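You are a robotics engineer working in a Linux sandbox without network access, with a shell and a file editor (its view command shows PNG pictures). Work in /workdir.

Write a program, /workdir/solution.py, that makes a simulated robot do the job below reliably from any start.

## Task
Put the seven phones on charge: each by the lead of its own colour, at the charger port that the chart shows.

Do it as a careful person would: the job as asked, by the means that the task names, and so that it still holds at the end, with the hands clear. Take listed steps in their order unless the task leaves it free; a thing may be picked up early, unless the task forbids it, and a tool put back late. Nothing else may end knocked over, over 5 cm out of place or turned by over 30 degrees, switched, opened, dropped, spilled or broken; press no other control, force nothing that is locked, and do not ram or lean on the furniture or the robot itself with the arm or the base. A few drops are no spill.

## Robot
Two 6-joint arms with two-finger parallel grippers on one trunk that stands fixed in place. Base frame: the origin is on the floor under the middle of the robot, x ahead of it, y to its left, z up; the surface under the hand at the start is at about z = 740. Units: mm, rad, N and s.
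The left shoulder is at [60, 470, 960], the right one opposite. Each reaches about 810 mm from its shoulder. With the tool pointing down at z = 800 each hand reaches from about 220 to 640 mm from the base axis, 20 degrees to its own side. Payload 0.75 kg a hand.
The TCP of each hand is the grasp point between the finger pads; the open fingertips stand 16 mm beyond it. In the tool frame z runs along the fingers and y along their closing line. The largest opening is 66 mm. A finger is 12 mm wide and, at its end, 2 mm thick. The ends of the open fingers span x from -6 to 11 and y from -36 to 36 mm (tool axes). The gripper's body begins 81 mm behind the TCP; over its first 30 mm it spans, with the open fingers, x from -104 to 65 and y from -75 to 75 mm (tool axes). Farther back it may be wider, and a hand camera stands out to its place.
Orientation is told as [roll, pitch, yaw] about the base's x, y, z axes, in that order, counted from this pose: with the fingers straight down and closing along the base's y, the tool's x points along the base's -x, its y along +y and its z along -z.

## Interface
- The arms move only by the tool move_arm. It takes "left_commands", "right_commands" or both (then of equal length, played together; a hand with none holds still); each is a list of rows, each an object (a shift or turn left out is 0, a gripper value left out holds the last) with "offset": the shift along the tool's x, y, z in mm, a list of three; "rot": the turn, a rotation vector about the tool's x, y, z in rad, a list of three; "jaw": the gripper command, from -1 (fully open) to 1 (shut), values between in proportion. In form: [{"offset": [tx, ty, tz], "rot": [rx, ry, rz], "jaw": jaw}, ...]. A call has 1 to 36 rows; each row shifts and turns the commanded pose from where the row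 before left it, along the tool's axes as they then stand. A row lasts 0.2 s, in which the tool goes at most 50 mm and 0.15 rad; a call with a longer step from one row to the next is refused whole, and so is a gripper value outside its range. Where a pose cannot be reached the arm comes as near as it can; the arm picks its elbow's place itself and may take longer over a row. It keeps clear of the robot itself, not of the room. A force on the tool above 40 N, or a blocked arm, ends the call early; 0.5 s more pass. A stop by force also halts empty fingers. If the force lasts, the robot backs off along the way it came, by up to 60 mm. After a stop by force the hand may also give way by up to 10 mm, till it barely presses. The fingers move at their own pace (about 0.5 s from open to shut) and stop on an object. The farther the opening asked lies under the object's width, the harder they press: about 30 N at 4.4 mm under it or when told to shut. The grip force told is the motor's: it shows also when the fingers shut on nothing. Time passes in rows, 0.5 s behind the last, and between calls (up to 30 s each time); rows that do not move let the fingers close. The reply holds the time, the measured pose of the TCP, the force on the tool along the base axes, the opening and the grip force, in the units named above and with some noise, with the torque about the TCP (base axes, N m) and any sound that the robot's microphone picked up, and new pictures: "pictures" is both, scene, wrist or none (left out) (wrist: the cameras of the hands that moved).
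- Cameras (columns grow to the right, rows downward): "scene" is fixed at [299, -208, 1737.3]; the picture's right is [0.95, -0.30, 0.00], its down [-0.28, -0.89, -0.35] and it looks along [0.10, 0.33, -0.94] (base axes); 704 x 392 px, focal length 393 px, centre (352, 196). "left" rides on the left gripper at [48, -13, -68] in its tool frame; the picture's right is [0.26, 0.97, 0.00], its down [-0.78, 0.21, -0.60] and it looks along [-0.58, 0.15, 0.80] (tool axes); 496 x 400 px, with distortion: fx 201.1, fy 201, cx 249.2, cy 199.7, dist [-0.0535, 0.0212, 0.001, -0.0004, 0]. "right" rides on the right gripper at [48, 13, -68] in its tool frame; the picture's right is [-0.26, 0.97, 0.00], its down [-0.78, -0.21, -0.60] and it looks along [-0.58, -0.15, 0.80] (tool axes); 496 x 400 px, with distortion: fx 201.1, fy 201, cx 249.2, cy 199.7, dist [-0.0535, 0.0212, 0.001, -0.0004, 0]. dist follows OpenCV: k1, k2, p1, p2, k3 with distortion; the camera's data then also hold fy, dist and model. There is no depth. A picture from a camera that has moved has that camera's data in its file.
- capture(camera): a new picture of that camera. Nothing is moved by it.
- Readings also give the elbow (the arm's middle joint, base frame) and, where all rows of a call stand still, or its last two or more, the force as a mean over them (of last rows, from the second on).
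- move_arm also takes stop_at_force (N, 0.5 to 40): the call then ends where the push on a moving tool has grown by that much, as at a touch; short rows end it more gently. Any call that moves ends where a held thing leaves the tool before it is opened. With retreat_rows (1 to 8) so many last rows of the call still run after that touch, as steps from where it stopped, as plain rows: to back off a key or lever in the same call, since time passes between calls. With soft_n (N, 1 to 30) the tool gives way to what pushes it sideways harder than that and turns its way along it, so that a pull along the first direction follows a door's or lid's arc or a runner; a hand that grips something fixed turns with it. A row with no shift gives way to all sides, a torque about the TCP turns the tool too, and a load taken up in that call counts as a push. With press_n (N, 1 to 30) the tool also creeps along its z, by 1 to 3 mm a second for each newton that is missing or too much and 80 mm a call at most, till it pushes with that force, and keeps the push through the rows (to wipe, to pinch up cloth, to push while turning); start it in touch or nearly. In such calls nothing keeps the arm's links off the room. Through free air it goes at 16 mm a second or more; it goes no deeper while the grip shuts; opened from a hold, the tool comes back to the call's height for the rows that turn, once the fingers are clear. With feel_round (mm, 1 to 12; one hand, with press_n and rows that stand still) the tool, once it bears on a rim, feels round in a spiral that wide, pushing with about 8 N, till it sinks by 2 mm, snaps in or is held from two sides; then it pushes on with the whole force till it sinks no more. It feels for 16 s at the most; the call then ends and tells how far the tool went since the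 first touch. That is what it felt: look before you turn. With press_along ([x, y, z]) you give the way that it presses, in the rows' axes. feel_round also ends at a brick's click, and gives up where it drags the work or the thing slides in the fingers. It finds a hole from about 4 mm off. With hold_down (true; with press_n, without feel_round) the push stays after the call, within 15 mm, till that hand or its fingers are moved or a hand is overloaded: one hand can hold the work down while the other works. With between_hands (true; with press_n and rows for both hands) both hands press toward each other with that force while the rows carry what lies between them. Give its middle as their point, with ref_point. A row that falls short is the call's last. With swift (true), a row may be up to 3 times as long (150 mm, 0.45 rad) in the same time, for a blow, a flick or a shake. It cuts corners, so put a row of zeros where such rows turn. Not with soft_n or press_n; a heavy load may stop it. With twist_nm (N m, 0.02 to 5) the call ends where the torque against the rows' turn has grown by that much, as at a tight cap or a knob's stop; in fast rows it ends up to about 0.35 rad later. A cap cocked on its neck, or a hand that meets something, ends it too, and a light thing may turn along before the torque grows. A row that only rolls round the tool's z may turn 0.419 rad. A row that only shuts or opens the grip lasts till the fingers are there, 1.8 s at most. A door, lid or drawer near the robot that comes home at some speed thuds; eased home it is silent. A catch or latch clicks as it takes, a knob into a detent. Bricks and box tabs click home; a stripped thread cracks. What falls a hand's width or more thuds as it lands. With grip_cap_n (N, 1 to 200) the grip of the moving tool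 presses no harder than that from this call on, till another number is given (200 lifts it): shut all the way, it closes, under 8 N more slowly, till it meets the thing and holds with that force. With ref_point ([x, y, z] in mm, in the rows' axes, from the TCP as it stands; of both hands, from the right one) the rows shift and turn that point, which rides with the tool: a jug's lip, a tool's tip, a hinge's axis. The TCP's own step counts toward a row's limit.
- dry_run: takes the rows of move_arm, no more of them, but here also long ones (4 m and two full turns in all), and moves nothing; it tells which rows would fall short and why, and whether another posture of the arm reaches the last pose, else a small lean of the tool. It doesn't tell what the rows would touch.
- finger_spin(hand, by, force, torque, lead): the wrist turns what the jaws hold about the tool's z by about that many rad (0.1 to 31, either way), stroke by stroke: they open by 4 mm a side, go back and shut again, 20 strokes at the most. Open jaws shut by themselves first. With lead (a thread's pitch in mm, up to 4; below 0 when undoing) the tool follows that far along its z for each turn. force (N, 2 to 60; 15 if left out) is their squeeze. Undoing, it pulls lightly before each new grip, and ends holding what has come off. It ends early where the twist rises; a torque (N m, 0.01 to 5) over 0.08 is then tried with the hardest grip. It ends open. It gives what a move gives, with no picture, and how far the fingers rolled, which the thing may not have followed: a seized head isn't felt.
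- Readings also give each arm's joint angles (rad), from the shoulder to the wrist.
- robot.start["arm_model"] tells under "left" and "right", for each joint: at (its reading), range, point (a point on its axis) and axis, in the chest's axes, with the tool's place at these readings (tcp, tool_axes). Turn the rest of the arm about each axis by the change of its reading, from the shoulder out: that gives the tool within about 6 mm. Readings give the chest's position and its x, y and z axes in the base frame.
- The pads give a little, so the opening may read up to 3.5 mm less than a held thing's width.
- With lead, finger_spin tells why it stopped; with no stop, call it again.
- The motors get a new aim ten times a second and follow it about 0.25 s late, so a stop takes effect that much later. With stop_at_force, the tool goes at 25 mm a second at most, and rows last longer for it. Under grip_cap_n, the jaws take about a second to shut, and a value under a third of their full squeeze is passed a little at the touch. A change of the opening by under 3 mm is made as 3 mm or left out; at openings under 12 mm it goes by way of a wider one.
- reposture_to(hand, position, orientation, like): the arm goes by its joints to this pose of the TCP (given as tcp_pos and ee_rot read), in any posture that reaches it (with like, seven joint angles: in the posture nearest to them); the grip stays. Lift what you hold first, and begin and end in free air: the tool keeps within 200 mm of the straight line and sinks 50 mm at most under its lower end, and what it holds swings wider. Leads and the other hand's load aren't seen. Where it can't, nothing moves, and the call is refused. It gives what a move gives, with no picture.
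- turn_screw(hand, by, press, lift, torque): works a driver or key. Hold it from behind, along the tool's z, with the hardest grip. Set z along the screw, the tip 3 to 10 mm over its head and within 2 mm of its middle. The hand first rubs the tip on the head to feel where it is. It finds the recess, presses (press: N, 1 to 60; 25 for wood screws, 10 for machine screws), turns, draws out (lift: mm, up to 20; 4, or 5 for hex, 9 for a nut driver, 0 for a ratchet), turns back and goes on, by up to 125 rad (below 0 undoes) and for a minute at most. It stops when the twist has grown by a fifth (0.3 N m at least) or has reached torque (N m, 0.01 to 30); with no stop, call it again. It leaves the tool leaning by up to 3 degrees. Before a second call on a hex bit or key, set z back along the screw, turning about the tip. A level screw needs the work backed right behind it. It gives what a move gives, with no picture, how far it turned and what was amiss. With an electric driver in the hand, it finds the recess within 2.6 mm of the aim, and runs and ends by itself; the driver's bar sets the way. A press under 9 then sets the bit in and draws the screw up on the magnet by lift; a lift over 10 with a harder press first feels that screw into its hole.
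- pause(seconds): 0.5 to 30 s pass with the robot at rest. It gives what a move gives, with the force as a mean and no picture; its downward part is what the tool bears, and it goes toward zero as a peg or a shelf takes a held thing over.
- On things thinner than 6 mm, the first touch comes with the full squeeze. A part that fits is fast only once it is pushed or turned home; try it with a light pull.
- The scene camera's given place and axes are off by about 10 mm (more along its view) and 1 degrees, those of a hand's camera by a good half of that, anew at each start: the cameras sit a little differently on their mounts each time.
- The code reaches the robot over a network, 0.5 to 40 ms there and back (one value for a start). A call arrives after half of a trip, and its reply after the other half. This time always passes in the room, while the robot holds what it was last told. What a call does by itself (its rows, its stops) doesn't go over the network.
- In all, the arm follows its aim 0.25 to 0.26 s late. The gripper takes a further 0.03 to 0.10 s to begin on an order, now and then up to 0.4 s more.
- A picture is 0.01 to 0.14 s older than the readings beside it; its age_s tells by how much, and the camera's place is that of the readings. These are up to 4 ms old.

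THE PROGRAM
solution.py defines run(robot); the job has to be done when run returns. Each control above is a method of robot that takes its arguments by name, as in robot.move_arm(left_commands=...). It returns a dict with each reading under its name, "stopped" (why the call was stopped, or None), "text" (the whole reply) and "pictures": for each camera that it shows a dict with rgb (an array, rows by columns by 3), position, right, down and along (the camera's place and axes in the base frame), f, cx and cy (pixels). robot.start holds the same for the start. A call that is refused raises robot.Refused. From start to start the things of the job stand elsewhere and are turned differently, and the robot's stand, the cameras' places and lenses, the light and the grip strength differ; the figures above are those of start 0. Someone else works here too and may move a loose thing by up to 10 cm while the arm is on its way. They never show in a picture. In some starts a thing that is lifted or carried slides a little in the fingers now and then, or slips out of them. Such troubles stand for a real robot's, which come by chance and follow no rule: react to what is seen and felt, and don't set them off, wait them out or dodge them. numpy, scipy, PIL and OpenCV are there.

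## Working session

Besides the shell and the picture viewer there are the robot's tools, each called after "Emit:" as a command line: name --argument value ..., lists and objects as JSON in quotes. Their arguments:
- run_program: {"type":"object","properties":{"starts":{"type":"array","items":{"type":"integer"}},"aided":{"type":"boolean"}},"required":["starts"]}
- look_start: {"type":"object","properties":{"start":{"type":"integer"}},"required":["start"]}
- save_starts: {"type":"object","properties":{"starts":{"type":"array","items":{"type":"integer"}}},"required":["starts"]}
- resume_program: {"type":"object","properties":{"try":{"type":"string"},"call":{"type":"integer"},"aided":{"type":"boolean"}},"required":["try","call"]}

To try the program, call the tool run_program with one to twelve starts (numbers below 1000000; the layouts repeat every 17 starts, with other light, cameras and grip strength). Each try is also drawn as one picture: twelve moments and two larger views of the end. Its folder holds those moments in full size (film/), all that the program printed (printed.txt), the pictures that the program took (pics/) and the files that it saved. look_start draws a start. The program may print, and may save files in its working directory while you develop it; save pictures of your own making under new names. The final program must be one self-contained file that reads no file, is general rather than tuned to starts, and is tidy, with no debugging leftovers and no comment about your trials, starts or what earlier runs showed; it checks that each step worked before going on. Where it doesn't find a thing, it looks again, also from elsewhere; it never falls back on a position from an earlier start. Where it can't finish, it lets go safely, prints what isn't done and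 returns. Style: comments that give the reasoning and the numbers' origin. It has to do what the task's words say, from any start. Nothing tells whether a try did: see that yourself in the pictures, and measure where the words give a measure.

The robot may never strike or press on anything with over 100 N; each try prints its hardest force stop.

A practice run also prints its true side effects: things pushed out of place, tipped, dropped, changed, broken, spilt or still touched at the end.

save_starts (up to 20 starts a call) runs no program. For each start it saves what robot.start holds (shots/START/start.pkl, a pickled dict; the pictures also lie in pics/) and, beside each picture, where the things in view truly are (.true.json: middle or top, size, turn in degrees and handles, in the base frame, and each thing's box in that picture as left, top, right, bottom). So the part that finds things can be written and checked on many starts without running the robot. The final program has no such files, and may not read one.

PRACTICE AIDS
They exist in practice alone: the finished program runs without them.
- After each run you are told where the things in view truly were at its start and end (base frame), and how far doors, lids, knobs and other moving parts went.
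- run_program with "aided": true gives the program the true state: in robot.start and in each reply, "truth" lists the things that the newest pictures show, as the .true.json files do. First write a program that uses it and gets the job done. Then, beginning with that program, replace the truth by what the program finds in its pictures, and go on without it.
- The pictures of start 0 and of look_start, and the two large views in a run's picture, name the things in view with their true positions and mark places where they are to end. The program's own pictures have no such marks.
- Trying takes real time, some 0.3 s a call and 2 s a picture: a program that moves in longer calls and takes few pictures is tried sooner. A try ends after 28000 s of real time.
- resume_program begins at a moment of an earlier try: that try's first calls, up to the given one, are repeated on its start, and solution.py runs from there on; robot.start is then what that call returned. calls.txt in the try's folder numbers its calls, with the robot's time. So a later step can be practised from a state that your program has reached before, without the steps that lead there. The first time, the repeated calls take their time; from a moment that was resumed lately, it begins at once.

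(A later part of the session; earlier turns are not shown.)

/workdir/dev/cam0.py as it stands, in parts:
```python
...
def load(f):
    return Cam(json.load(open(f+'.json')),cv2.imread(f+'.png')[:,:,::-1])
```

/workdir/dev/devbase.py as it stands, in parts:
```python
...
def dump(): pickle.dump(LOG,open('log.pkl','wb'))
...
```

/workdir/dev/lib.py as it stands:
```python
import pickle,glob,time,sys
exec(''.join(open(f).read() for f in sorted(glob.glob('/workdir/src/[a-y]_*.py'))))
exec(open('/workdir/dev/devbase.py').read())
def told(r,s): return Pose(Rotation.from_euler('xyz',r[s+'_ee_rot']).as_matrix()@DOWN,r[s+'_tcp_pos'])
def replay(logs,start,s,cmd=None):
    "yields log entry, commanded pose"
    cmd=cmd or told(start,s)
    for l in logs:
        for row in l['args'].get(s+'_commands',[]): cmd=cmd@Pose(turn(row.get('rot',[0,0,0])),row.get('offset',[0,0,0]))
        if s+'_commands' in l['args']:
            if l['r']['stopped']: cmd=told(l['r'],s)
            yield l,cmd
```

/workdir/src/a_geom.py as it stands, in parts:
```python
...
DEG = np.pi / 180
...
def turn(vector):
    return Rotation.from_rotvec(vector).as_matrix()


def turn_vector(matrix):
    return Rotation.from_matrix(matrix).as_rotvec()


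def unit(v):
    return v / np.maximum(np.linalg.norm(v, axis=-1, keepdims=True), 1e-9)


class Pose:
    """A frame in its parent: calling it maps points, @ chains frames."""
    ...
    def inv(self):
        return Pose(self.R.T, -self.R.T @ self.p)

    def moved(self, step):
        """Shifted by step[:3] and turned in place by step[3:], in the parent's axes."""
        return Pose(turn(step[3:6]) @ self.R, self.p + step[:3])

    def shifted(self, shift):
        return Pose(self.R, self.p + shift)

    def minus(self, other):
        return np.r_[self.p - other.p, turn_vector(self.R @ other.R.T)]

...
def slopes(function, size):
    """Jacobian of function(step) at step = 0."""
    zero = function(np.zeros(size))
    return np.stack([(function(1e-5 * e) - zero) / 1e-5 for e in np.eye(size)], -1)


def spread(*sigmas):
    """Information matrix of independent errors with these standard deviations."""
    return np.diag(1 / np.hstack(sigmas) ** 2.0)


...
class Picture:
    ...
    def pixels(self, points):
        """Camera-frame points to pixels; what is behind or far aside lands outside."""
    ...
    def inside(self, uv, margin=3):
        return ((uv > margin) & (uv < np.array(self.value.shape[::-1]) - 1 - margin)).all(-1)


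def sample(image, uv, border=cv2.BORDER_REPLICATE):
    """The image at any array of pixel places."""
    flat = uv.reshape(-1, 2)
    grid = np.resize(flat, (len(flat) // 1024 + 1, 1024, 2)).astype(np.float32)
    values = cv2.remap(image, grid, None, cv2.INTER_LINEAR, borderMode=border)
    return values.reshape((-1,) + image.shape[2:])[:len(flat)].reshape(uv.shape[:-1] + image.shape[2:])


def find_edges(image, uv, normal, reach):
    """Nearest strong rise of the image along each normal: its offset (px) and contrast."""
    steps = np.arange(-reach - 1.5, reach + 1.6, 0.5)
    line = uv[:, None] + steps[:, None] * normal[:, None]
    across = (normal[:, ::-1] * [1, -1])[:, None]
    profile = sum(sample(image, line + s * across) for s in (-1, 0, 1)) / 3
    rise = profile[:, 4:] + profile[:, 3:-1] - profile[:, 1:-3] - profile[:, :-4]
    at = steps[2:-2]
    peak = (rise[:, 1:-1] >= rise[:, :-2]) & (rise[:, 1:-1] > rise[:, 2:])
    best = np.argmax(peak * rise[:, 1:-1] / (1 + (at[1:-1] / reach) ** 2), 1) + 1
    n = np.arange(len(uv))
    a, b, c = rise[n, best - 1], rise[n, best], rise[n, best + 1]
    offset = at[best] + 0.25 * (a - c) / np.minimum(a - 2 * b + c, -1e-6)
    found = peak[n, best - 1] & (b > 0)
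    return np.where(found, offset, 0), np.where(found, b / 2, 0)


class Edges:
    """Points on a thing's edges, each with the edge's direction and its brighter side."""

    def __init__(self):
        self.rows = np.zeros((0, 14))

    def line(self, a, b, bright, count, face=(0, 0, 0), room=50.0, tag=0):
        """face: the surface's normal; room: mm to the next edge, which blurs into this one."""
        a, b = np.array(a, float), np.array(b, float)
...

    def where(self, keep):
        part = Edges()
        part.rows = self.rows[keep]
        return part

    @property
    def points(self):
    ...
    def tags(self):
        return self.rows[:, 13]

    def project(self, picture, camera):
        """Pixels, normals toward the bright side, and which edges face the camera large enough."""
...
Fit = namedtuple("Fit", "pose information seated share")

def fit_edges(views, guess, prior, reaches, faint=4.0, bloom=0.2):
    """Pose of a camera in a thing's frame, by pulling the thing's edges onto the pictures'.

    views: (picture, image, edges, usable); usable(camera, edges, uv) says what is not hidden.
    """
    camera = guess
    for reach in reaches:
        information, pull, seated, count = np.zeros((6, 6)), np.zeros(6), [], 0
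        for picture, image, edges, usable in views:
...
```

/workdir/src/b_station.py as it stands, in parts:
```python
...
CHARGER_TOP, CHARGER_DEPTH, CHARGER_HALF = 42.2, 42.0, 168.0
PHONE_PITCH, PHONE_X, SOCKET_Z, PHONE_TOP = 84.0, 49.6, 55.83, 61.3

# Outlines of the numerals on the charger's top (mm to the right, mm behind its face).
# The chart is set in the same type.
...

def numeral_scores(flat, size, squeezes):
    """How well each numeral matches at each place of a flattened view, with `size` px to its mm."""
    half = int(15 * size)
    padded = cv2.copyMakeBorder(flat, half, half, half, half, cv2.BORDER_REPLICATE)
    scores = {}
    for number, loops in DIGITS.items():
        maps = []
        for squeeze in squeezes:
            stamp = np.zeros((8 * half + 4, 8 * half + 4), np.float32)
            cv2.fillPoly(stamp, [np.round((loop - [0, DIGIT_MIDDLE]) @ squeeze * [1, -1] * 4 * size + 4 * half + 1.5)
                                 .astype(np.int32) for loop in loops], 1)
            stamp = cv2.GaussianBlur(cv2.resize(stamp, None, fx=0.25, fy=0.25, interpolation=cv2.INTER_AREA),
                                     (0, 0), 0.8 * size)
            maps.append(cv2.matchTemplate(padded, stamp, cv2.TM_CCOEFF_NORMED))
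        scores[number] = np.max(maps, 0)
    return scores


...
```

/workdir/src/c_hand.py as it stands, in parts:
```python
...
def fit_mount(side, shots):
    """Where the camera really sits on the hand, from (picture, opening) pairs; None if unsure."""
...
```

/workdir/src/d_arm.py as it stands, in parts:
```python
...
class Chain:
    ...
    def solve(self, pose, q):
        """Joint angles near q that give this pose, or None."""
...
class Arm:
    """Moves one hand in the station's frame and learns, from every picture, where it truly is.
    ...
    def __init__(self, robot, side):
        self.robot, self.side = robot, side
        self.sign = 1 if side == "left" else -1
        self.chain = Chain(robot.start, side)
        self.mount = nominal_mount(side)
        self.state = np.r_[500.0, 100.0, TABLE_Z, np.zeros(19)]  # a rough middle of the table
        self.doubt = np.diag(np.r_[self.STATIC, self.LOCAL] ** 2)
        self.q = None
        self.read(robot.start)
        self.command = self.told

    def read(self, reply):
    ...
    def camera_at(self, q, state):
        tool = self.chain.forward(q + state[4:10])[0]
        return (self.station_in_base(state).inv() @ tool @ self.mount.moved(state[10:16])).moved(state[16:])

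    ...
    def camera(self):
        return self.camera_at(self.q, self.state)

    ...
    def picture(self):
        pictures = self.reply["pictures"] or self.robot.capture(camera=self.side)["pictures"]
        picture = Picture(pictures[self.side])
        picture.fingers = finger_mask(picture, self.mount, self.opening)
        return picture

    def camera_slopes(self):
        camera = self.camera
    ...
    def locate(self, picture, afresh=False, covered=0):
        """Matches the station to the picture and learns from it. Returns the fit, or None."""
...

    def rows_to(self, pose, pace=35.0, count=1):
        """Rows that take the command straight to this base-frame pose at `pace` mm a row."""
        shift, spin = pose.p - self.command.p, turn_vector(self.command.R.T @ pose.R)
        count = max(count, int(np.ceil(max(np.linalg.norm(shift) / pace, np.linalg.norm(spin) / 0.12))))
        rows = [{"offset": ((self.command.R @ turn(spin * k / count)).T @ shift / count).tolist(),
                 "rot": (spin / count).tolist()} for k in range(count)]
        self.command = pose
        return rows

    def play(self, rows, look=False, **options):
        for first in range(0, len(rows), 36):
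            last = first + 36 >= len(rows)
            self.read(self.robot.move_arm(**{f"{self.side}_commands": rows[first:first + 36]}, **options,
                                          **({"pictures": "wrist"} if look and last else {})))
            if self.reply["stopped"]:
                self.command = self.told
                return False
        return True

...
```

```bash
cd /workdir; python - <<'E'
s=open('src/a_geom.py').read()
a=s.index('def find_edges');b=s.index('class Edges')
s=s[:a]+'''def find_edges(image, uv, normal, reach):
    """Nearest strong edge along each normal: its offset (px) and contrast.

    In a grey image only a rise counts; in a colour image any change does.
    """
    steps = np.arange(-reach - 1.5, reach + 1.6, 0.5)
    line = uv[:, None] + steps[:, None] * normal[:, None]
    across = (normal[:, ::-1] * [1, -1])[:, None]
    profile = sum(sample(image, line + s * across) for s in (-1, 0, 1)) / 3
    rise = profile[:, 4:] + profile[:, 3:-1] - profile[:, 1:-3] - profile[:, :-4]
    if image.ndim == 3:
        rise = np.linalg.norm(rise, axis=2)
    at = steps[2:-2]
    peak = (rise[:, 1:-1] >= rise[:, :-2]) & (rise[:, 1:-1] > rise[:, 2:])
    best = np.argmax(peak * rise[:, 1:-1] / (1 + (at[1:-1] / reach) ** 2), 1) + 1
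    n = np.arange(len(uv))
    a, b, c = rise[n, best - 1], rise[n, best], rise[n, best + 1]
    offset = at[best] + 0.25 * (a - c) / np.minimum(a - 2 * b + c, -1e-6)
    found = peak[n, best - 1] & (b > 0)
    return np.where(found, offset, 0), np.where(found, b / 2, 0)


'''+s[b:]
a=s.index('def fit_edges')
s=s[:a]+'''def fit_edges(views, guess, prior, reaches, start=None, eye=lambda pose: pose, faint=4.0, bloom=0.2):
    """Finds the pose that puts a thing's edges onto those in the pictures.

    views: (picture, image, edges, usable); usable(camera, edges, uv) says what is not hidden.
    eye(pose) is the camera in the thing's frame; prior is the information in the guess.
    """
    pose = start or guess
    for reach in reaches:
        information, pull, seated, count = np.zeros((6, 6)), np.zeros(6), [], 0
        for picture, image, edges, usable in views:
            uv, normal, shown = edges.project(picture, eye(pose))
            if usable:
                shown &= usable(eye(pose), edges, uv)
            if shown.sum() < 3:
                continue
            points, normal = edges.points[shown], normal[shown]
            offset, contrast = find_edges(image, uv[shown], normal, reach)
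            J = slopes(lambda step: (picture.pixels(eye(pose.moved(step)).inv()(points)) * normal).sum(1), 6)
            # Neighbouring points share their errors, so each counts as good to half a pixel only.
            weight = (contrast > faint) * np.minimum(1, contrast / (4 * faint)) / (1 + (offset / (0.3 * reach)) ** 2)
            weight /= max(0.5, 0.25 * reach) ** 2
            # Blur makes bright parts look fatter: each kind of edge may be off as a whole.
            kinds = edges.tags[shown][:, None] == np.unique(edges.tags)
            A = np.c_[J, offset, kinds]
            N = A.T @ (A * weight[:, None])
            N = N[:7, :7] - N[:7, 7:] @ np.linalg.solve(N[7:, 7:] + spread([bloom] * kinds.shape[1]), N[7:, :7])
            information += N[:6, :6]
            pull += N[:6, 6]
            count += shown.sum()
            seated += list(edges.tags[shown][(contrast > 2 * faint) & (abs(offset) < 0.6)])
        pose = pose.moved(np.linalg.solve(information + prior, pull - prior @ pose.minus(guess)))
    return Fit(pose, information, np.array(seated), len(seated) / max(count, 1))
'''
s=s.replace('''    def where(self, keep):
        part = Edges()
        part.rows = self.rows[keep]
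        return part

''','')
open('src/a_geom.py','w').write(s)
s=open('src/d_arm.py').read()
a=s.index('    def rows_to');b=s.index('    def play')
s=s[:a]+'''    def rows_to(self, pose, pace=35.0, count=1):
        """Rows that take the command straight to this base-frame pose at `pace` mm a row."""
        start, change, rows = self.command, pose.minus(self.command), []
        count = max(count, int(np.ceil(max(np.linalg.norm(change[:3]) / pace, np.linalg.norm(change[3:]) / 0.12))))
        for k in range(1, count + 1):
            # The robot keeps only tenths of a millimetre of a row, so the rest is carried on.
            step = self.command.inv() @ start.moved(change * k / count)
            offset, rot = step.p.round(1), turn_vector(step.R).round(3)
            rows.append({"offset": offset.tolist(), "rot": rot.tolist()})
            self.command = self.command @ Pose(turn(rot), offset)
        return rows

'''+s[b:]
open('src/d_arm.py','w').write(s)
E
cat > src/c_plugs.py <<'E'


# ---------------------------------------------------------------- colours and plugs

# The leads' colours in a picture that is balanced so that the table's wood reads WOOD.
WOOD = np.array([200.0, 165.0, 110.0])
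COLOURS = {"red": (200, 64, 60), "white": (237, 237, 237), "green": (76, 156, 88), "yellow": (226, 192, 62),
           "blue": (68, 108, 195), "purple": (135, 88, 174), "orange": (228, 116, 58)}


def tint(rgb):
    """Place on the colour wheel, the same in light and shade."""
    r, g, b = np.moveaxis(np.asarray(rgb, np.float32), -1, 0)
    return np.stack([r - g, (r + g - 2 * b) / np.sqrt(3)], -1) / (r + g + b + 10)[..., None]


def wood_in(picture):
    """The table's colour in this picture, or None if little of it shows."""
    r, g, b = picture.rgb.reshape(-1, 3).T
    wood = (r > 1.08 * g) & (r < 1.4 * g) & (g > 1.2 * b) & (g < 2 * b) & (b > 40) & (r < 250)
    return np.median(picture.rgb.reshape(-1, 3)[wood], 0) if wood.mean() > 0.1 else None


def likeness(rgb, colour):
    """From -1 to 1: how surely each pixel of a balanced picture has this colour."""
    here = tint(rgb)
    rivals = [c for name, c in COLOURS.items() if name != colour] + [WOOD, WOOD * [0.6, 0.57, 0.52]]
    margin = (np.min([np.linalg.norm(here - tint(c), axis=-1) for c in rivals], 0)
              - np.linalg.norm(here - tint(COLOURS[colour]), axis=-1))
    # Black things have any tint, and bare metal has that of white.
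    lit = (rgb.max(-1) / max(COLOURS[colour]) - (0.45 if colour == "white" else 0.25)) / 0.1
    return np.clip(np.minimum(margin / 0.05, lit), -1, 1).astype(np.float32)


# A plug's frame: the origin is where the tongue leaves the body, x runs out along the tongue.
# The bodies are boxes with rounded edges; sizes in mm as measured in pictures.
Plug = namedtuple("Plug", "name length width height tongue")
WIDE = Plug("wide", 25.0, 17.0, 9.0, 12.0)
NARROW = Plug("narrow", 25.0, 13.0, 8.0, 7.0)
ROUNDING, SLEEVE = 1.0, 12.0  # edge radius; length of the sleeve round the cord


def corners(low, high):
    return np.array([[x, y, z] for x in (low[0], high[0]) for y in (low[1], high[1]) for z in (low[2], high[2])], float)


def body_corners(plug, grown=0.0):
    half = np.array([0, plug.width / 2, plug.height / 2]) + grown
    return corners(-half - plug.length * X, half)


def plug_outline(plug, eye):
    """The body's outline as seen from `eye` (plug frame), without where the cord crosses it."""
    edges, axes = Edges(), np.eye(3)
    half = np.array([plug.length, plug.width, plug.height]) / 2 - ROUNDING
    for a, b, c in ((0, 1, 2), (1, 2, 0), (2, 0, 1)):
        for s, t in ((1, 1), (1, -1), (-1, 1), (-1, -1)):
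            core = s * half[b] * axes[b] + t * half[c] * axes[c] - plug.length / 2 * X
            view = (eye - core) * (1 - axes[a])
            lean = ROUNDING / np.linalg.norm(view)
            for side in (1, -1):
                out = lean * unit(view) + side * np.sqrt(1 - lean ** 2) * np.cross(axes[a], unit(view))
                if out[b] * s > 0 and out[c] * t > 0:
                    middle, reach = core + ROUNDING * out, (half[a] - 0.3) * axes[a]
                    edges.line(middle - reach, middle + reach, -out, int(2 * half[a]))
    rays = unit(eye - edges.points)
    cord = np.outer(np.linspace(-plug.length - SLEEVE - 10, -plug.length - 1, 12), X)
    apart = np.linalg.norm(np.cross(cord[:, None] - edges.points, rays), axis=2).min(0)
    edges.rows = edges.rows[apart > 4]
    return edges


def fit_plug(picture, camera, colour, plug, guess, prior, reach=4.0):
    """Refines a plug's pose in the frame that `camera` is given in."""
    hidden = cv2.dilate(picture.fingers, np.ones((3, 3)), iterations=2)

    def eye(pose):
        return pose.inv() @ camera

    def usable(_camera, _edges, uv):
        return sample(hidden, uv) == 0

    # The colour's likeness pulls in from afar; the picture's own edges are then more exact.
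    like = 50 * cv2.GaussianBlur(likeness(picture.balanced, colour), (0, 0), 1)
    pose = guess
    for image, reaches in ((like, (reach, reach)), (like, (3, 2)), (picture.balanced, (1.5, 1.5, 1.2))):
        views = [(picture, image, plug_outline(plug, eye(pose).p), usable)]
        fit = fit_edges(views, guess, prior, reaches, pose, eye, faint=6.0, bloom=0.15)
        pose = fit.pose
    return fit


Sighting = namedtuple("Sighting", "score plug pose")


def spot_plugs(picture, camera, colour, low, high):
    """Plugs of this colour that lie on the table between the corners low and high, best first."""
    x, y = np.meshgrid(np.arange(low[0], high[0], 1.0), np.arange(low[1], high[1], 1.0), indexing="ij")
    ground = np.stack([x, y, np.full_like(x, 4.0)], -1)
    uv = picture.pixels(camera.inv()(ground))
    # Flatter than 20 degrees, or from afar, a plug is too few pixels to judge.
    rays = camera.p - ground
    seen = (picture.inside(uv) & (sample(picture.fingers, uv) == 0) & (unit(rays)[..., 2] > 0.33)
            & (np.linalg.norm(rays, axis=-1) < 380) & ~on_station(camera.p, ground))
    like = np.pad(sample(likeness(picture.balanced, colour), uv) * seen, 70)
    # Cords are 4 mm thick and vanish under this opening; bodies do not.
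    lumps = cv2.morphologyEx((like > 0).astype(np.uint8), cv2.MORPH_OPEN, cv2.getStructuringElement(2, (9, 9)))
    sightings = []
    while lumps.any() and len(sightings) < 6:
        i, j = np.unravel_index(np.argmax(cv2.blur(lumps.astype(np.float32), (15, 15)) * lumps), lumps.shape)
        patch = like[i - 60:i + 61, j - 60:j + 61]
        middle = np.array([low[0] + i - 70, low[1] + j - 70, 4.0])
        slant = (camera.p - middle)[:2] / (camera.p - middle)[2]
        best = None
        for plug in (WIDE, NARROW):
            for heading in np.arange(0, 360, 10) * DEG:
                pose = Pose(turn(heading * Z), turn(heading * Z) @ X * plug.length / 2 + (plug.height / 2 - 4) * Z)

                def shape(points):
                    flat = pose(points)
                    flat = flat[:, :2] - flat[:, 2:] * slant
                    hull = cv2.convexHull(np.round(8 * (flat[:, ::-1] + 45)).astype(np.int32))
                    return cv2.fillConvexPoly(np.zeros((91, 91), np.uint8), hull, 1, shift=3) > 0

                body, rim = shape(body_corners(plug, -1.0)), shape(body_corners(plug, 2.0))
                cord = shape(corners([-plug.length - SLEEVE - 5, -1, -1], [-plug.length, 1, 1])) & ~body
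                rim &= ~body & ~shape(corners([-plug.length - SLEEVE, -4, -3], [-plug.length, 4, 3]))
                if colour == "white":
                    rim &= ~shape(corners([0, -6, -2], [plug.tongue, 6, 2]))
                kernel = 0.45 * body / body.sum() - 0.4 * rim / rim.sum() + 0.15 * cord / max(cord.sum(), 1)
                score = cv2.matchTemplate(patch, kernel.astype(np.float32), cv2.TM_CCORR)
                at = np.unravel_index(np.argmax(score), score.shape)
                if best is None or score[at] > best.score:
                    best = Sighting(float(score[at]), plug, pose.shifted(middle + [at[0] - 15, at[1] - 15, 0]))
        sightings.append(best)
        cv2.circle(lumps, (int(j), int(i)), 12, 0, -1)
        centre = best.pose([-best.plug.length / 2, 0, 0]) - middle
        cv2.circle(lumps, (int(j + centre[1]), int(i + centre[0])), 20, 0, -1)
    return sorted(sightings, key=lambda sighting: -sighting.score)
E
python - <<'E'
s=open('/workdir/src/b_station.py').read()
s=s.replace('''def numeral_scores''','''def on_station(eye, ground):
    """Which points on the table lie under or, from the eye, behind the charger or the rack."""
    covered = False
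    for front, half, top in ((0, CHARGER_HALF, CHARGER_TOP), (RACK_X, RACK_HALF, PHONE_TOP)):
        for z in (ground[..., 2], top / 2, top):
            at = ground + (eye - ground) * ((z - ground[..., 2]) / (eye[2] - ground[..., 2]))[..., None]
            if z is not ground[..., 2] or True:
                covered = covered | ((at[..., 0] > front) & (abs(at[..., 1]) < half))
    return covered


def numeral_scores''').replace('''            if z is not ground[..., 2] or True:
                covered =''','''            covered =''').replace('''# Outlines of''','''RACK_X, RACK_HALF = 48.0, 305.0

# Outlines of''').replace('61.3\n\nRACK','61.3\nRACK')
open('/workdir/src/b_station.py','w').write(s)
s=open('/workdir/src/d_arm.py').read()
s=s.replace('''        return picture

''','''        self.wood = wood_in(picture) if self.wood is None else self.wood
        picture.balanced = (picture.rgb * WOOD / self.wood).astype(np.float32)
        return picture

''',1).replace('        self.q = None\n','        self.q = self.wood = None\n')
open('/workdir/src/d_arm.py','w').write(s)
E
cat >> dev/lib.py <<'E'
class Fake:
    def __init__(s,start): s.start=start;s.n=0
def show(pic,cam,items,sc=3,box=None):
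    im=cv2.resize(pic.rgb[:,:,::-1],None,fx=sc,fy=sc,interpolation=cv2.INTER_CUBIC).clip(0,255).astype(np.uint8)
    for plug,pose in items:
        e=plug_outline(plug,(pose.inv()@cam).p);uv=pic.pixels(cam.inv()(pose(e.points)))
        for u in uv: cv2.circle(im,(int((u[0]+.5)*sc),int((u[1]+.5)*sc)),1,(255,255,0) if plug is WIDE else (255,0,255),-1)
        u=pic.pixels(cam.inv()(pose([plug.tongue,0,0])));cv2.circle(im,(int((u[0]+.5)*sc),int((u[1]+.5)*sc)),2,(0,0,255),-1)
    if box:
        u=pic.pixels(cam.inv()(items[0][1]([-12,0,0])));im=cv2.getRectSubPix(im,(box*sc,box*sc),(float(u[0]*sc),float(u[1]*sc)))
    return im[::-1,::-1].copy()
def grid(ims,cols,out='v/a.png'):
    ims=list(ims)
    while len(ims)%cols: ims.append(np.zeros_like(ims[0]))
    cv2.imwrite(out,np.vstack([np.hstack(ims[i:i+cols]) for i in range(0,len(ims),cols)]))
E
cat > dev/t6.py <<'E'
exec(open('dev/lib.py').read())
OUT=[];ims=[]
for run in sorted(glob.glob('runs/007*')):
    st=pickle.load(open(run+'/start.pkl','rb'));log=pickle.load(open(run+'/log.pkl','rb'))
    for side in ('left','right'):
        a=Arm(Fake(st),side);sh=[]
        for l in [l for l in log if l['tag']=='f' and l['side']==side][:2]: a.read(l['r']);sh.append((a.picture(),a.opening))
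        a.mount=fit_mount(side,sh);first=True;views=[]
        for l in log:
            if l['tag']!='s' or l['side']!=side or not l['r']['pictures']: continue
            a.read(l['r']);pic=a.picture();f=a.locate(pic,first);first=False;print(f and round(f.share,2),end=' ');views.append((pic,a.q))
        print()
        for k,(pic,q) in enumerate(views+[(p,None) for p,_ in sh[:0]]):
            cam=a.camera_at(q,np.r_[a.state[:16],np.zeros(6)]);items=[];t=time.time()
            for c in COLOURS:
                for s in spot_plugs(pic,cam,c,[-300,-450],[60,450]):
                    if s.score>.55:
                        f=fit_plug(pic,cam,c,s.plug,s.pose,spread([3,3,.7],[1.5*DEG,1.5*DEG,10*DEG]));items.append((s.plug,f.pose))
                        OUT.append((run,side,k,c,s.plug.name,s.score,f.share,len(f.seated),np.r_[f.pose.p,f.pose.heading*57.3],np.linalg.norm(cam.p-f.pose.p)))
            if k in ((9,11) if side=='left' else (6,8)): ims.append(show(pic,cam,items,1)[130:])
grid(ims,4);pickle.dump(OUT,open('dev/pl.pkl','wb'))
for o in sorted(OUT,key=lambda o:(o[0],o[3],o[4])):
    if 'start7' in o[0]: print(o[1:5],'%.2f %.2f'%o[5:7],o[7],o[8],int(o[9]))
E
time python dev/t6.py
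```

```text
0.95 0.95 0.97 0.94 0.93 0.93 0.84 0.87 0.92 0.91 0.87 0.91 None 0.94 
1.0 0.97 0.96 0.94 0.96 0.95 0.9 0.87 0.92 
0.97 0.96 0.95 0.96 0.93 0.95 0.92 0.91 0.91 0.91 0.87 0.92 None 0.94 
1.0 0.97 0.99 0.97 0.96 0.95 0.92 0.9 0.94 
0.99 0.97 0.98 0.97 0.96 0.94 0.95 0.96 0.95 0.9 0.91 0.95 None 0.94 
0.99 0.95 0.96 0.97 0.92 0.94 0.91 0.87 0.95 
0.98 0.97 0.95 0.97 0.95 0.97 0.91 0.93 0.97 0.91 0.9 0.93 None 0.95 
1.0 0.96 1.0 0.94 0.94 0.95 0.92 0.91 0.93 
0.98 0.98 0.92 0.96 0.97 0.93 0.95 0.97 0.98 0.91 0.92 0.96 0.95 0.96 
0.99 0.95 0.96 None None 0.9 0.91 0.87 0.92 
('right', 6, 'blue', 'narrow') 0.92 0.89 63 [-129.39 -206.37    4.21    6.91] 115
('right', 7, 'blue', 'narrow') 0.88 0.99 66 [-129.64 -205.63    4.25    9.25] 159
('right', 7, 'blue', 'narrow') 0.63 0.59 40 [-134.26 -207.04    3.69   10.08] 159
('right', 8, 'blue', 'narrow') 0.84 0.99 70 [-129.48 -205.64    4.24    9.23] 181
('right', 6, 'blue', 'wide') 0.86 0.87 68 [-134.18 -160.03    4.24    8.2 ] 142
('right', 6, 'blue', 'wide') 0.70 0.71 55 [-136.72 -160.43    4.24    8.42] 141
('right', 7, 'blue', 'wide') 0.86 0.86 68 [-133.63 -160.99    3.65    9.18] 127
('right', 8, 'blue', 'wide') 0.86 0.51 41 [-133.94 -160.03    4.19    9.06] 166
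('left', 6, 'green', 'narrow') 0.91 0.99 68 [-55.79 -11.4    4.23 -16.62] 145
('left', 6, 'green', 'narrow') 0.66 0.62 42 [-59.09  -9.81   3.56 -14.18] 144
('left', 7, 'green', 'narrow') 0.81 0.72 51 [-54.78 -11.99   3.3  -14.24] 139
('left', 9, 'green', 'narrow') 0.63 0.55 24 [-38.75  27.44   3.74 -28.49] 247
('left', 9, 'green', 'narrow') 0.63 0.39 19 [-37.28  27.33   3.39 -26.19] 248
('left', 10, 'green', 'narrow') 0.89 0.97 69 [-55.03 -12.14   3.69 -15.92] 172
('left', 13, 'green', 'narrow') 0.81 0.97 69 [-55.46 -12.34   4.15 -13.64] 255
('right', 4, 'green', 'narrow') 0.55 0.92 44 [-56.56 -12.36   2.96 -15.36] 129
('right', 7, 'green', 'narrow') 0.57 0.87 40 [-55.11 -11.12   3.62 -14.58] 172
('left', 6, 'green', 'wide') 0.88 0.83 65 [-41.46  33.63   4.04 -15.16] 180
('left', 6, 'green', 'wide') 0.68 0.49 38 [-76.21  41.67   4.31 166.85] 166
('left', 7, 'green', 'wide') 0.83 0.81 66 [-41.92  32.62   4.22 -15.39] 140
('left', 7, 'green', 'wide') 0.66 0.43 35 [-76.09  42.27   3.97 163.22] 115
('left', 8, 'green', 'wide') 0.84 0.83 67 [-42.91  32.38   4.52 -10.37] 169
('left', 8, 'green', 'wide') 0.67 0.49 40 [-43.9   32.22   4.83 -13.2 ] 168
('left', 10, 'green', 'wide') 0.89 0.85 66 [-41.92  32.16   4.29 -16.11] 196
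('left', 11, 'green', 'wide') 0.83 0.91 74 [-42.23  32.41   4.38 -15.53] 244
('left', 11, 'green', 'wide') 0.62 0.68 55 [-75.81  41.58   4.42 163.77] 220
('left', 13, 'green', 'wide') 0.80 0.93 76 [-41.88  31.6    4.5  -14.11] 244
('right', 0, 'orange', 'narrow') 0.73 0.90 62 [  34.45 -318.41    4.01    6.4 ] 347
('right', 1, 'orange', 'narrow') 0.83 1.00 72 [  33.83 -318.58    3.92    6.48] 254
('right', 2, 'orange', 'narrow') 0.83 0.99 70 [  34.7  -319.01    4.02    6.47] 193
('right', 0, 'orange', 'wide') 0.79 0.87 69 [  32.71 -272.64    4.41    5.73] 317
('right', 0, 'orange', 'wide') 0.62 0.49 39 [  -3.76 -274.95    4.61 -176.37] 299
('right', 1, 'orange', 'wide') 0.79 0.86 70 [  31.57 -272.67    4.42    6.23] 244
('right', 2, 'orange', 'wide') 0.82 0.86 70 [  33.08 -272.97    4.21    5.11] 175
('right', 3, 'orange', 'wide') 0.58 0.88 58 [  32.52 -272.6     4.29    5.69] 253
('right', 8, 'orange', 'wide') 0.70 0.90 62 [  32.35 -271.93    4.24    7.49] 317
('right', 8, 'orange', 'wide') 0.57 0.93 56 [   3.87 -273.79    4.95 -172.1 ] 296
('left', 6, 'purple', 'narrow') 0.86 0.87 61 [ -60.39 -110.32    4.27   20.51] 127
('left', 11, 'purple', 'narrow') 0.84 0.91 63 [ -61.36 -109.85    4.12   20.89] 273
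('right', 4, 'purple', 'narrow') 0.89 0.56 39 [ -61.59 -110.91    3.44   20.75] 109
('right', 5, 'purple', 'narrow') 0.91 0.85 60 [ -59.55 -109.64    3.85   19.82] 106
('right', 7, 'purple', 'narrow') 0.84 0.99 69 [ -59.82 -110.48    3.72   21.09] 154
('right', 8, 'purple', 'narrow') 0.87 1.00 71 [ -59.79 -109.71    3.88   20.32] 211
('left', 6, 'purple', 'wide') 0.89 0.84 68 [-72.94 -65.89   3.75  20.06] 116
('left', 10, 'purple', 'wide') 0.77 0.86 69 [-72.41 -66.9    3.69  20.9 ] 155
('left', 10, 'purple', 'wide') 0.61 0.56 45 [-75.08 -66.59   5.07  24.18] 152
('left', 11, 'purple', 'wide') 0.81 0.90 71 [-74.89 -65.99   4.53  20.33] 243
('right', 7, 'purple', 'wide') 0.89 0.48 39 [-72.93 -66.33   4.15  20.42] 142
('left', 9, 'red', 'narrow') 0.87 0.96 69 [-140.39  158.79    3.68  -22.71] 117
('left', 10, 'red', 'narrow') 0.86 0.96 65 [-140.94  158.2     3.85  -21.77] 233
('left', 10, 'red', 'narrow') 0.64 0.74 50 [-142.62  158.42    3.95  -24.58] 232
('left', 10, 'red', 'narrow') 0.58 0.83 29 [-124.12  198.31    4.43  -24.22] 272
('left', 11, 'red', 'narrow') 0.88 0.97 67 [-140.84  158.77    4.17  -22.57] 217
('left', 9, 'red', 'wide') 0.88 0.81 65 [-120.03  200.57    3.47  -23.66] 131
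('left', 11, 'red', 'wide') 0.86 0.87 68 [-120.61  200.64    4.21  -22.98] 251
('left', 12, 'red', 'wide') 0.83 0.88 69 [-121.57  201.96    4.59  -17.53] 189
('left', 12, 'red', 'wide') 0.79 0.90 70 [-121.72  202.38    4.84  -17.32] 188
('left', 13, 'red', 'wide') 0.86 0.84 68 [-120.67  200.31    4.44  -22.66] 247
('left', 2, 'white', 'narrow') 0.82 0.93 66 [ -9.09 301.4    3.62  26.  ] 197
('left', 3, 'white', 'narrow') 0.89 0.83 59 [ -7.7  302.64   3.6   26.37] 202
('left', 3, 'white', 'narrow') 0.58 0.36 19 [-21.02 348.56   3.99  35.12] 225
('left', 8, 'white', 'narrow') 0.76 0.89 62 [ -6.36 303.48   3.6   25.32] 246
('left', 8, 'white', 'narrow') 0.73 0.89 62 [ -6.99 302.79   3.91  25.35] 245
('left', 9, 'white', 'narrow') 0.85 0.90 64 [ -6.83 302.49   3.32  26.29] 255
('left', 9, 'white', 'narrow') 0.73 0.85 60 [ -8.1  301.77   3.84  26.41] 254
('left', 12, 'white', 'narrow') 0.80 0.90 63 [ -7.59 301.63   3.47  25.71] 209
('left', 12, 'white', 'narrow') 0.79 0.57 40 [-24.88 342.18   4.34  28.22] 188
('left', 12, 'white', 'narrow') 0.71 0.13 9 [ -8.24 295.65   4.5   17.14] 210
('left', 13, 'white', 'narrow') 0.88 0.75 54 [ -6.7  302.56   3.79  26.99] 326
('left', 1, 'white', 'wide') 0.82 0.93 75 [-25.4  344.55   4.42  24.74] 265
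('left', 1, 'white', 'wide') 0.82 0.66 54 [ -8.6  303.77   4.24  26.72] 257
('left', 1, 'white', 'wide') 0.81 0.93 75 [-25.28 344.64   4.31  24.89] 265
('left', 1, 'white', 'wide') 0.77 0.95 77 [-25.59 344.37   4.61  24.75] 265
('left', 2, 'white', 'wide') 0.84 0.48 39 [-23.01 345.9    4.4   26.16] 206
('left', 2, 'white', 'wide') 0.82 0.93 74 [-27.4  343.53   4.37  25.15] 202
('left', 2, 'white', 'wide') 0.81 0.90 73 [-27.27 343.63   4.24  25.11] 203
('left', 12, 'white', 'wide') 0.84 0.92 68 [-27.04 343.99   4.44  26.63] 186
('left', 12, 'white', 'wide') 0.79 0.25 19 [-24.47 340.75   4.01  19.67] 189
('left', 13, 'white', 'wide') 0.87 0.85 69 [-25.46 344.55   4.39  24.32] 348
('left', 13, 'white', 'wide') 0.87 0.85 69 [-25.46 344.55   4.39  24.32] 348
('left', 9, 'yellow', 'narrow') 0.89 0.90 62 [-159.56   43.9     3.44  -27.59] 171
('left', 9, 'yellow', 'narrow') 0.69 0.90 62 [-159.65   44.15    3.6   -27.7 ] 170
('left', 11, 'yellow', 'narrow') 0.90 0.82 58 [-159.72   45.      3.59  -29.73] 172
('left', 9, 'yellow', 'wide') 0.88 0.90 73 [-132.69   83.3     4.64  -27.62] 153
('left', 9, 'yellow', 'wide') 0.72 0.90 73 [-132.87   83.51    4.83  -27.71] 152
('left', 10, 'yellow', 'wide') 0.89 0.49 39 [-159.31   45.66    4.23  -27.96] 137
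('left', 10, 'yellow', 'wide') 0.86 0.78 61 [-132.35   82.32    4.31  -27.75] 172
('left', 10, 'yellow', 'wide') 0.71 0.28 22 [-163.99   47.2     4.41  -32.59] 136
('left', 10, 'yellow', 'wide') 0.66 0.56 44 [-137.95   85.61    4.18  -28.91] 172
('left', 11, 'yellow', 'wide') 0.85 0.57 46 [-133.07   83.31    4.78  -30.44] 189
real	3m43.292s
user	3m33.847s
sys	0m9.061s
```

View /workdir/v/a.png

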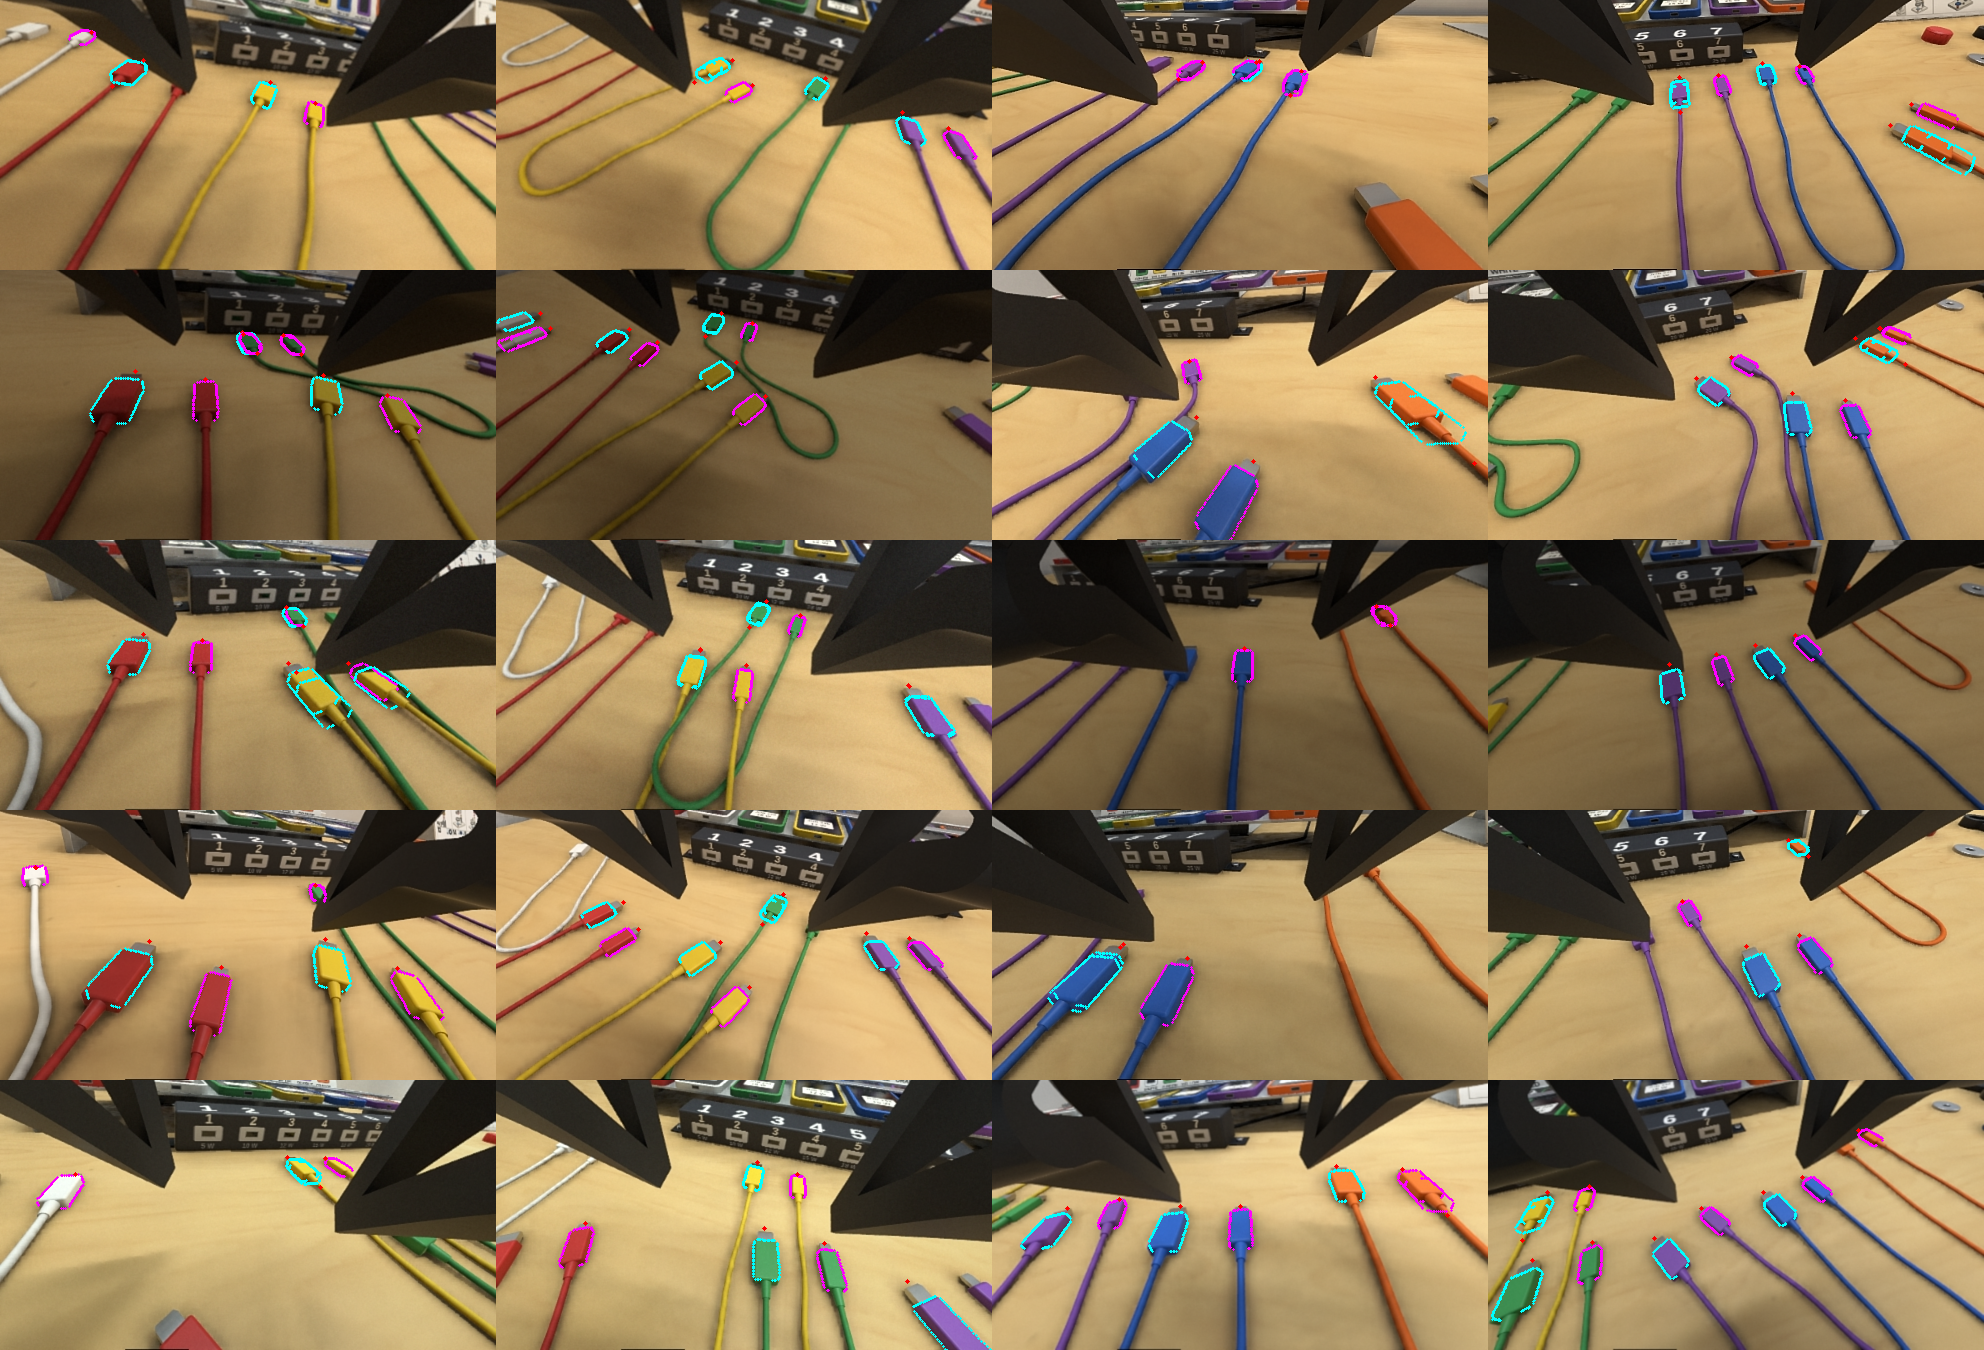

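```bash
cd /workdir; cat > dev/t7.py <<'E'
exec(open('dev/lib.py').read())
OUT=pickle.load(open('dev/pl.pkl','rb'));V=[]
for run in sorted(glob.glob('runs/007*')):
    st=pickle.load(open(run+'/start.pkl','rb'));log=pickle.load(open(run+'/log.pkl','rb'))
    if 'start8' in run: continue
    for side in ('left','right'):
        a=Arm(Fake(st),side);sh=[]
        for l in [l for l in log if l['tag']=='f' and l['side']==side][:2]: a.read(l['r']);sh.append((a.picture(),a.opening))
        a.mount=fit_mount(side,sh);first=True;views=[]
        for l in log:
            if l['tag']!='s' or l['side']!=side or not l['r']['pictures']: continue
            a.read(l['r']);pic=a.picture();f=a.locate(pic,first);first=False;views.append((pic,a.q))
        for o in OUT:
            if o[:2]==(run,side) and o[5]>.8 and o[6]>.7 and o[9]<190 and o[7]>50:
                pic,q=views[o[2]];V.append([o[4],o[3],pic,a.camera_at(q,np.r_[a.state[:16],np.zeros(6)]),Pose(turn(o[8][3]/57.3*Z),o[8][:3])])
for base in (WIDE,NARROW):
  for fixz in (.4,):
    d=np.array([base.length,base.width,base.height,1.0])+.013;W=[v[:] for v in V if v[0]==base.name]
    for it in range(8):
        N=np.diag([.01,.01,.01,4,1.]);b=np.zeros(5);R=[]
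        def ol(d,eye):
            global ROUNDING;ROUNDING=d[3];return plug_outline(Plug('',d[0],d[1],d[2],0),eye)
        for v in W:
            _,c,pic,cam,pose=v;eye=pose.inv()@cam;e=ol(d,eye.p);uv,nr,sh=e.project(pic,eye);sh&=sample(cv2.dilate(pic.fingers,np.ones((5,5))),uv)==0
            es=[ol(d+.005*k,eye.p) for k in np.eye(4)]
            if any(len(x.rows)!=len(e.rows) for x in es): continue
            off,con=find_edges(pic.balanced,uv,nr,2);w=sh*(con>10)/(1+(off/.6)**2)*4
            Jd=np.stack([((pic.pixels(eye.inv()(x.points))-uv)*nr).sum(1)/.005 for x in es]+[np.ones(len(uv))],1)
            Jp=slopes(lambda s:(pic.pixels(cam.inv()(pose.moved(s)(e.points)))*nr).sum(1),6)
            A=np.c_[Jd,off,Jp];M=A.T@(A*w[:,None]);P=spread([50,50,fixz],[.5*DEG,.5*DEG,1]);g=pose.minus(Pose(turn(pose.heading*Z),[*pose.p[:2],d[2]/2]))
            M[6:,6:]+=P;M[6:,5]-=P@g;M[5,6:]-=P@g
            S=M[:6,:6]-M[:6,6:]@np.linalg.solve(M[6:,6:],M[6:,:6]);N+=S[:5,:5];b+=S[:5,5];v[4]=pose.moved(np.linalg.solve(M[6:,6:],M[6:,5]));R+=list(off[w>0])
        st=np.linalg.solve(N,b);d+=st[:4]
    print(base.name,len(W),d,st[4].round(2),np.median(np.abs(R)).round(2),np.sqrt(np.diag(np.linalg.inv(N))))
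    # tongue: ortho of the top plane
    ims=[]
    for _,c,pic,cam,pose in W[:16]:
        x,y=np.meshgrid(np.arange(16,-44,-.2),np.arange(12,-12,-.2),indexing='ij');z=np.where(x>0,2.25 if base is WIDE else 1.25,np.where(x>-d[0],d[2]/2,0))
        im=sample(pic.rgb,pic.pixels(cam.inv()(pose(np.stack([x,y,z],-1)))))[:,:,::-1].astype(np.uint8).copy()
        for k in range(0,60,2): cv2.line(im,(0,k*5),(12 if (16-k)%10==0 else 5,k*5),(0,0,0))
        ims.append(im)
    if base is WIDE: ALL=ims
    else: ALL+=ims
grid(ALL,16)
E
time python dev/t7.py
```

```text
wide 37 [27.31 16.37  8.75  1.05] -0.1 0.11 [0.12 0.12 0.16 0.16 0.09]
narrow 36 [25.57 12.7   8.05  1.35] 0.0 nan [10.  10.  10.   0.5  1. ]
numpy/_core/fromnumeric.py:3860: RuntimeWarning: Mean of empty slice.
  return _methods._mean(a, axis=axis, dtype=dtype,
numpy/_core/_methods.py:144: RuntimeWarning: invalid value encountered in scalar divide
  ret = ret.dtype.type(ret / rcount)

real	0m19.727s
user	0m19.380s
sys	0m0.361s
```

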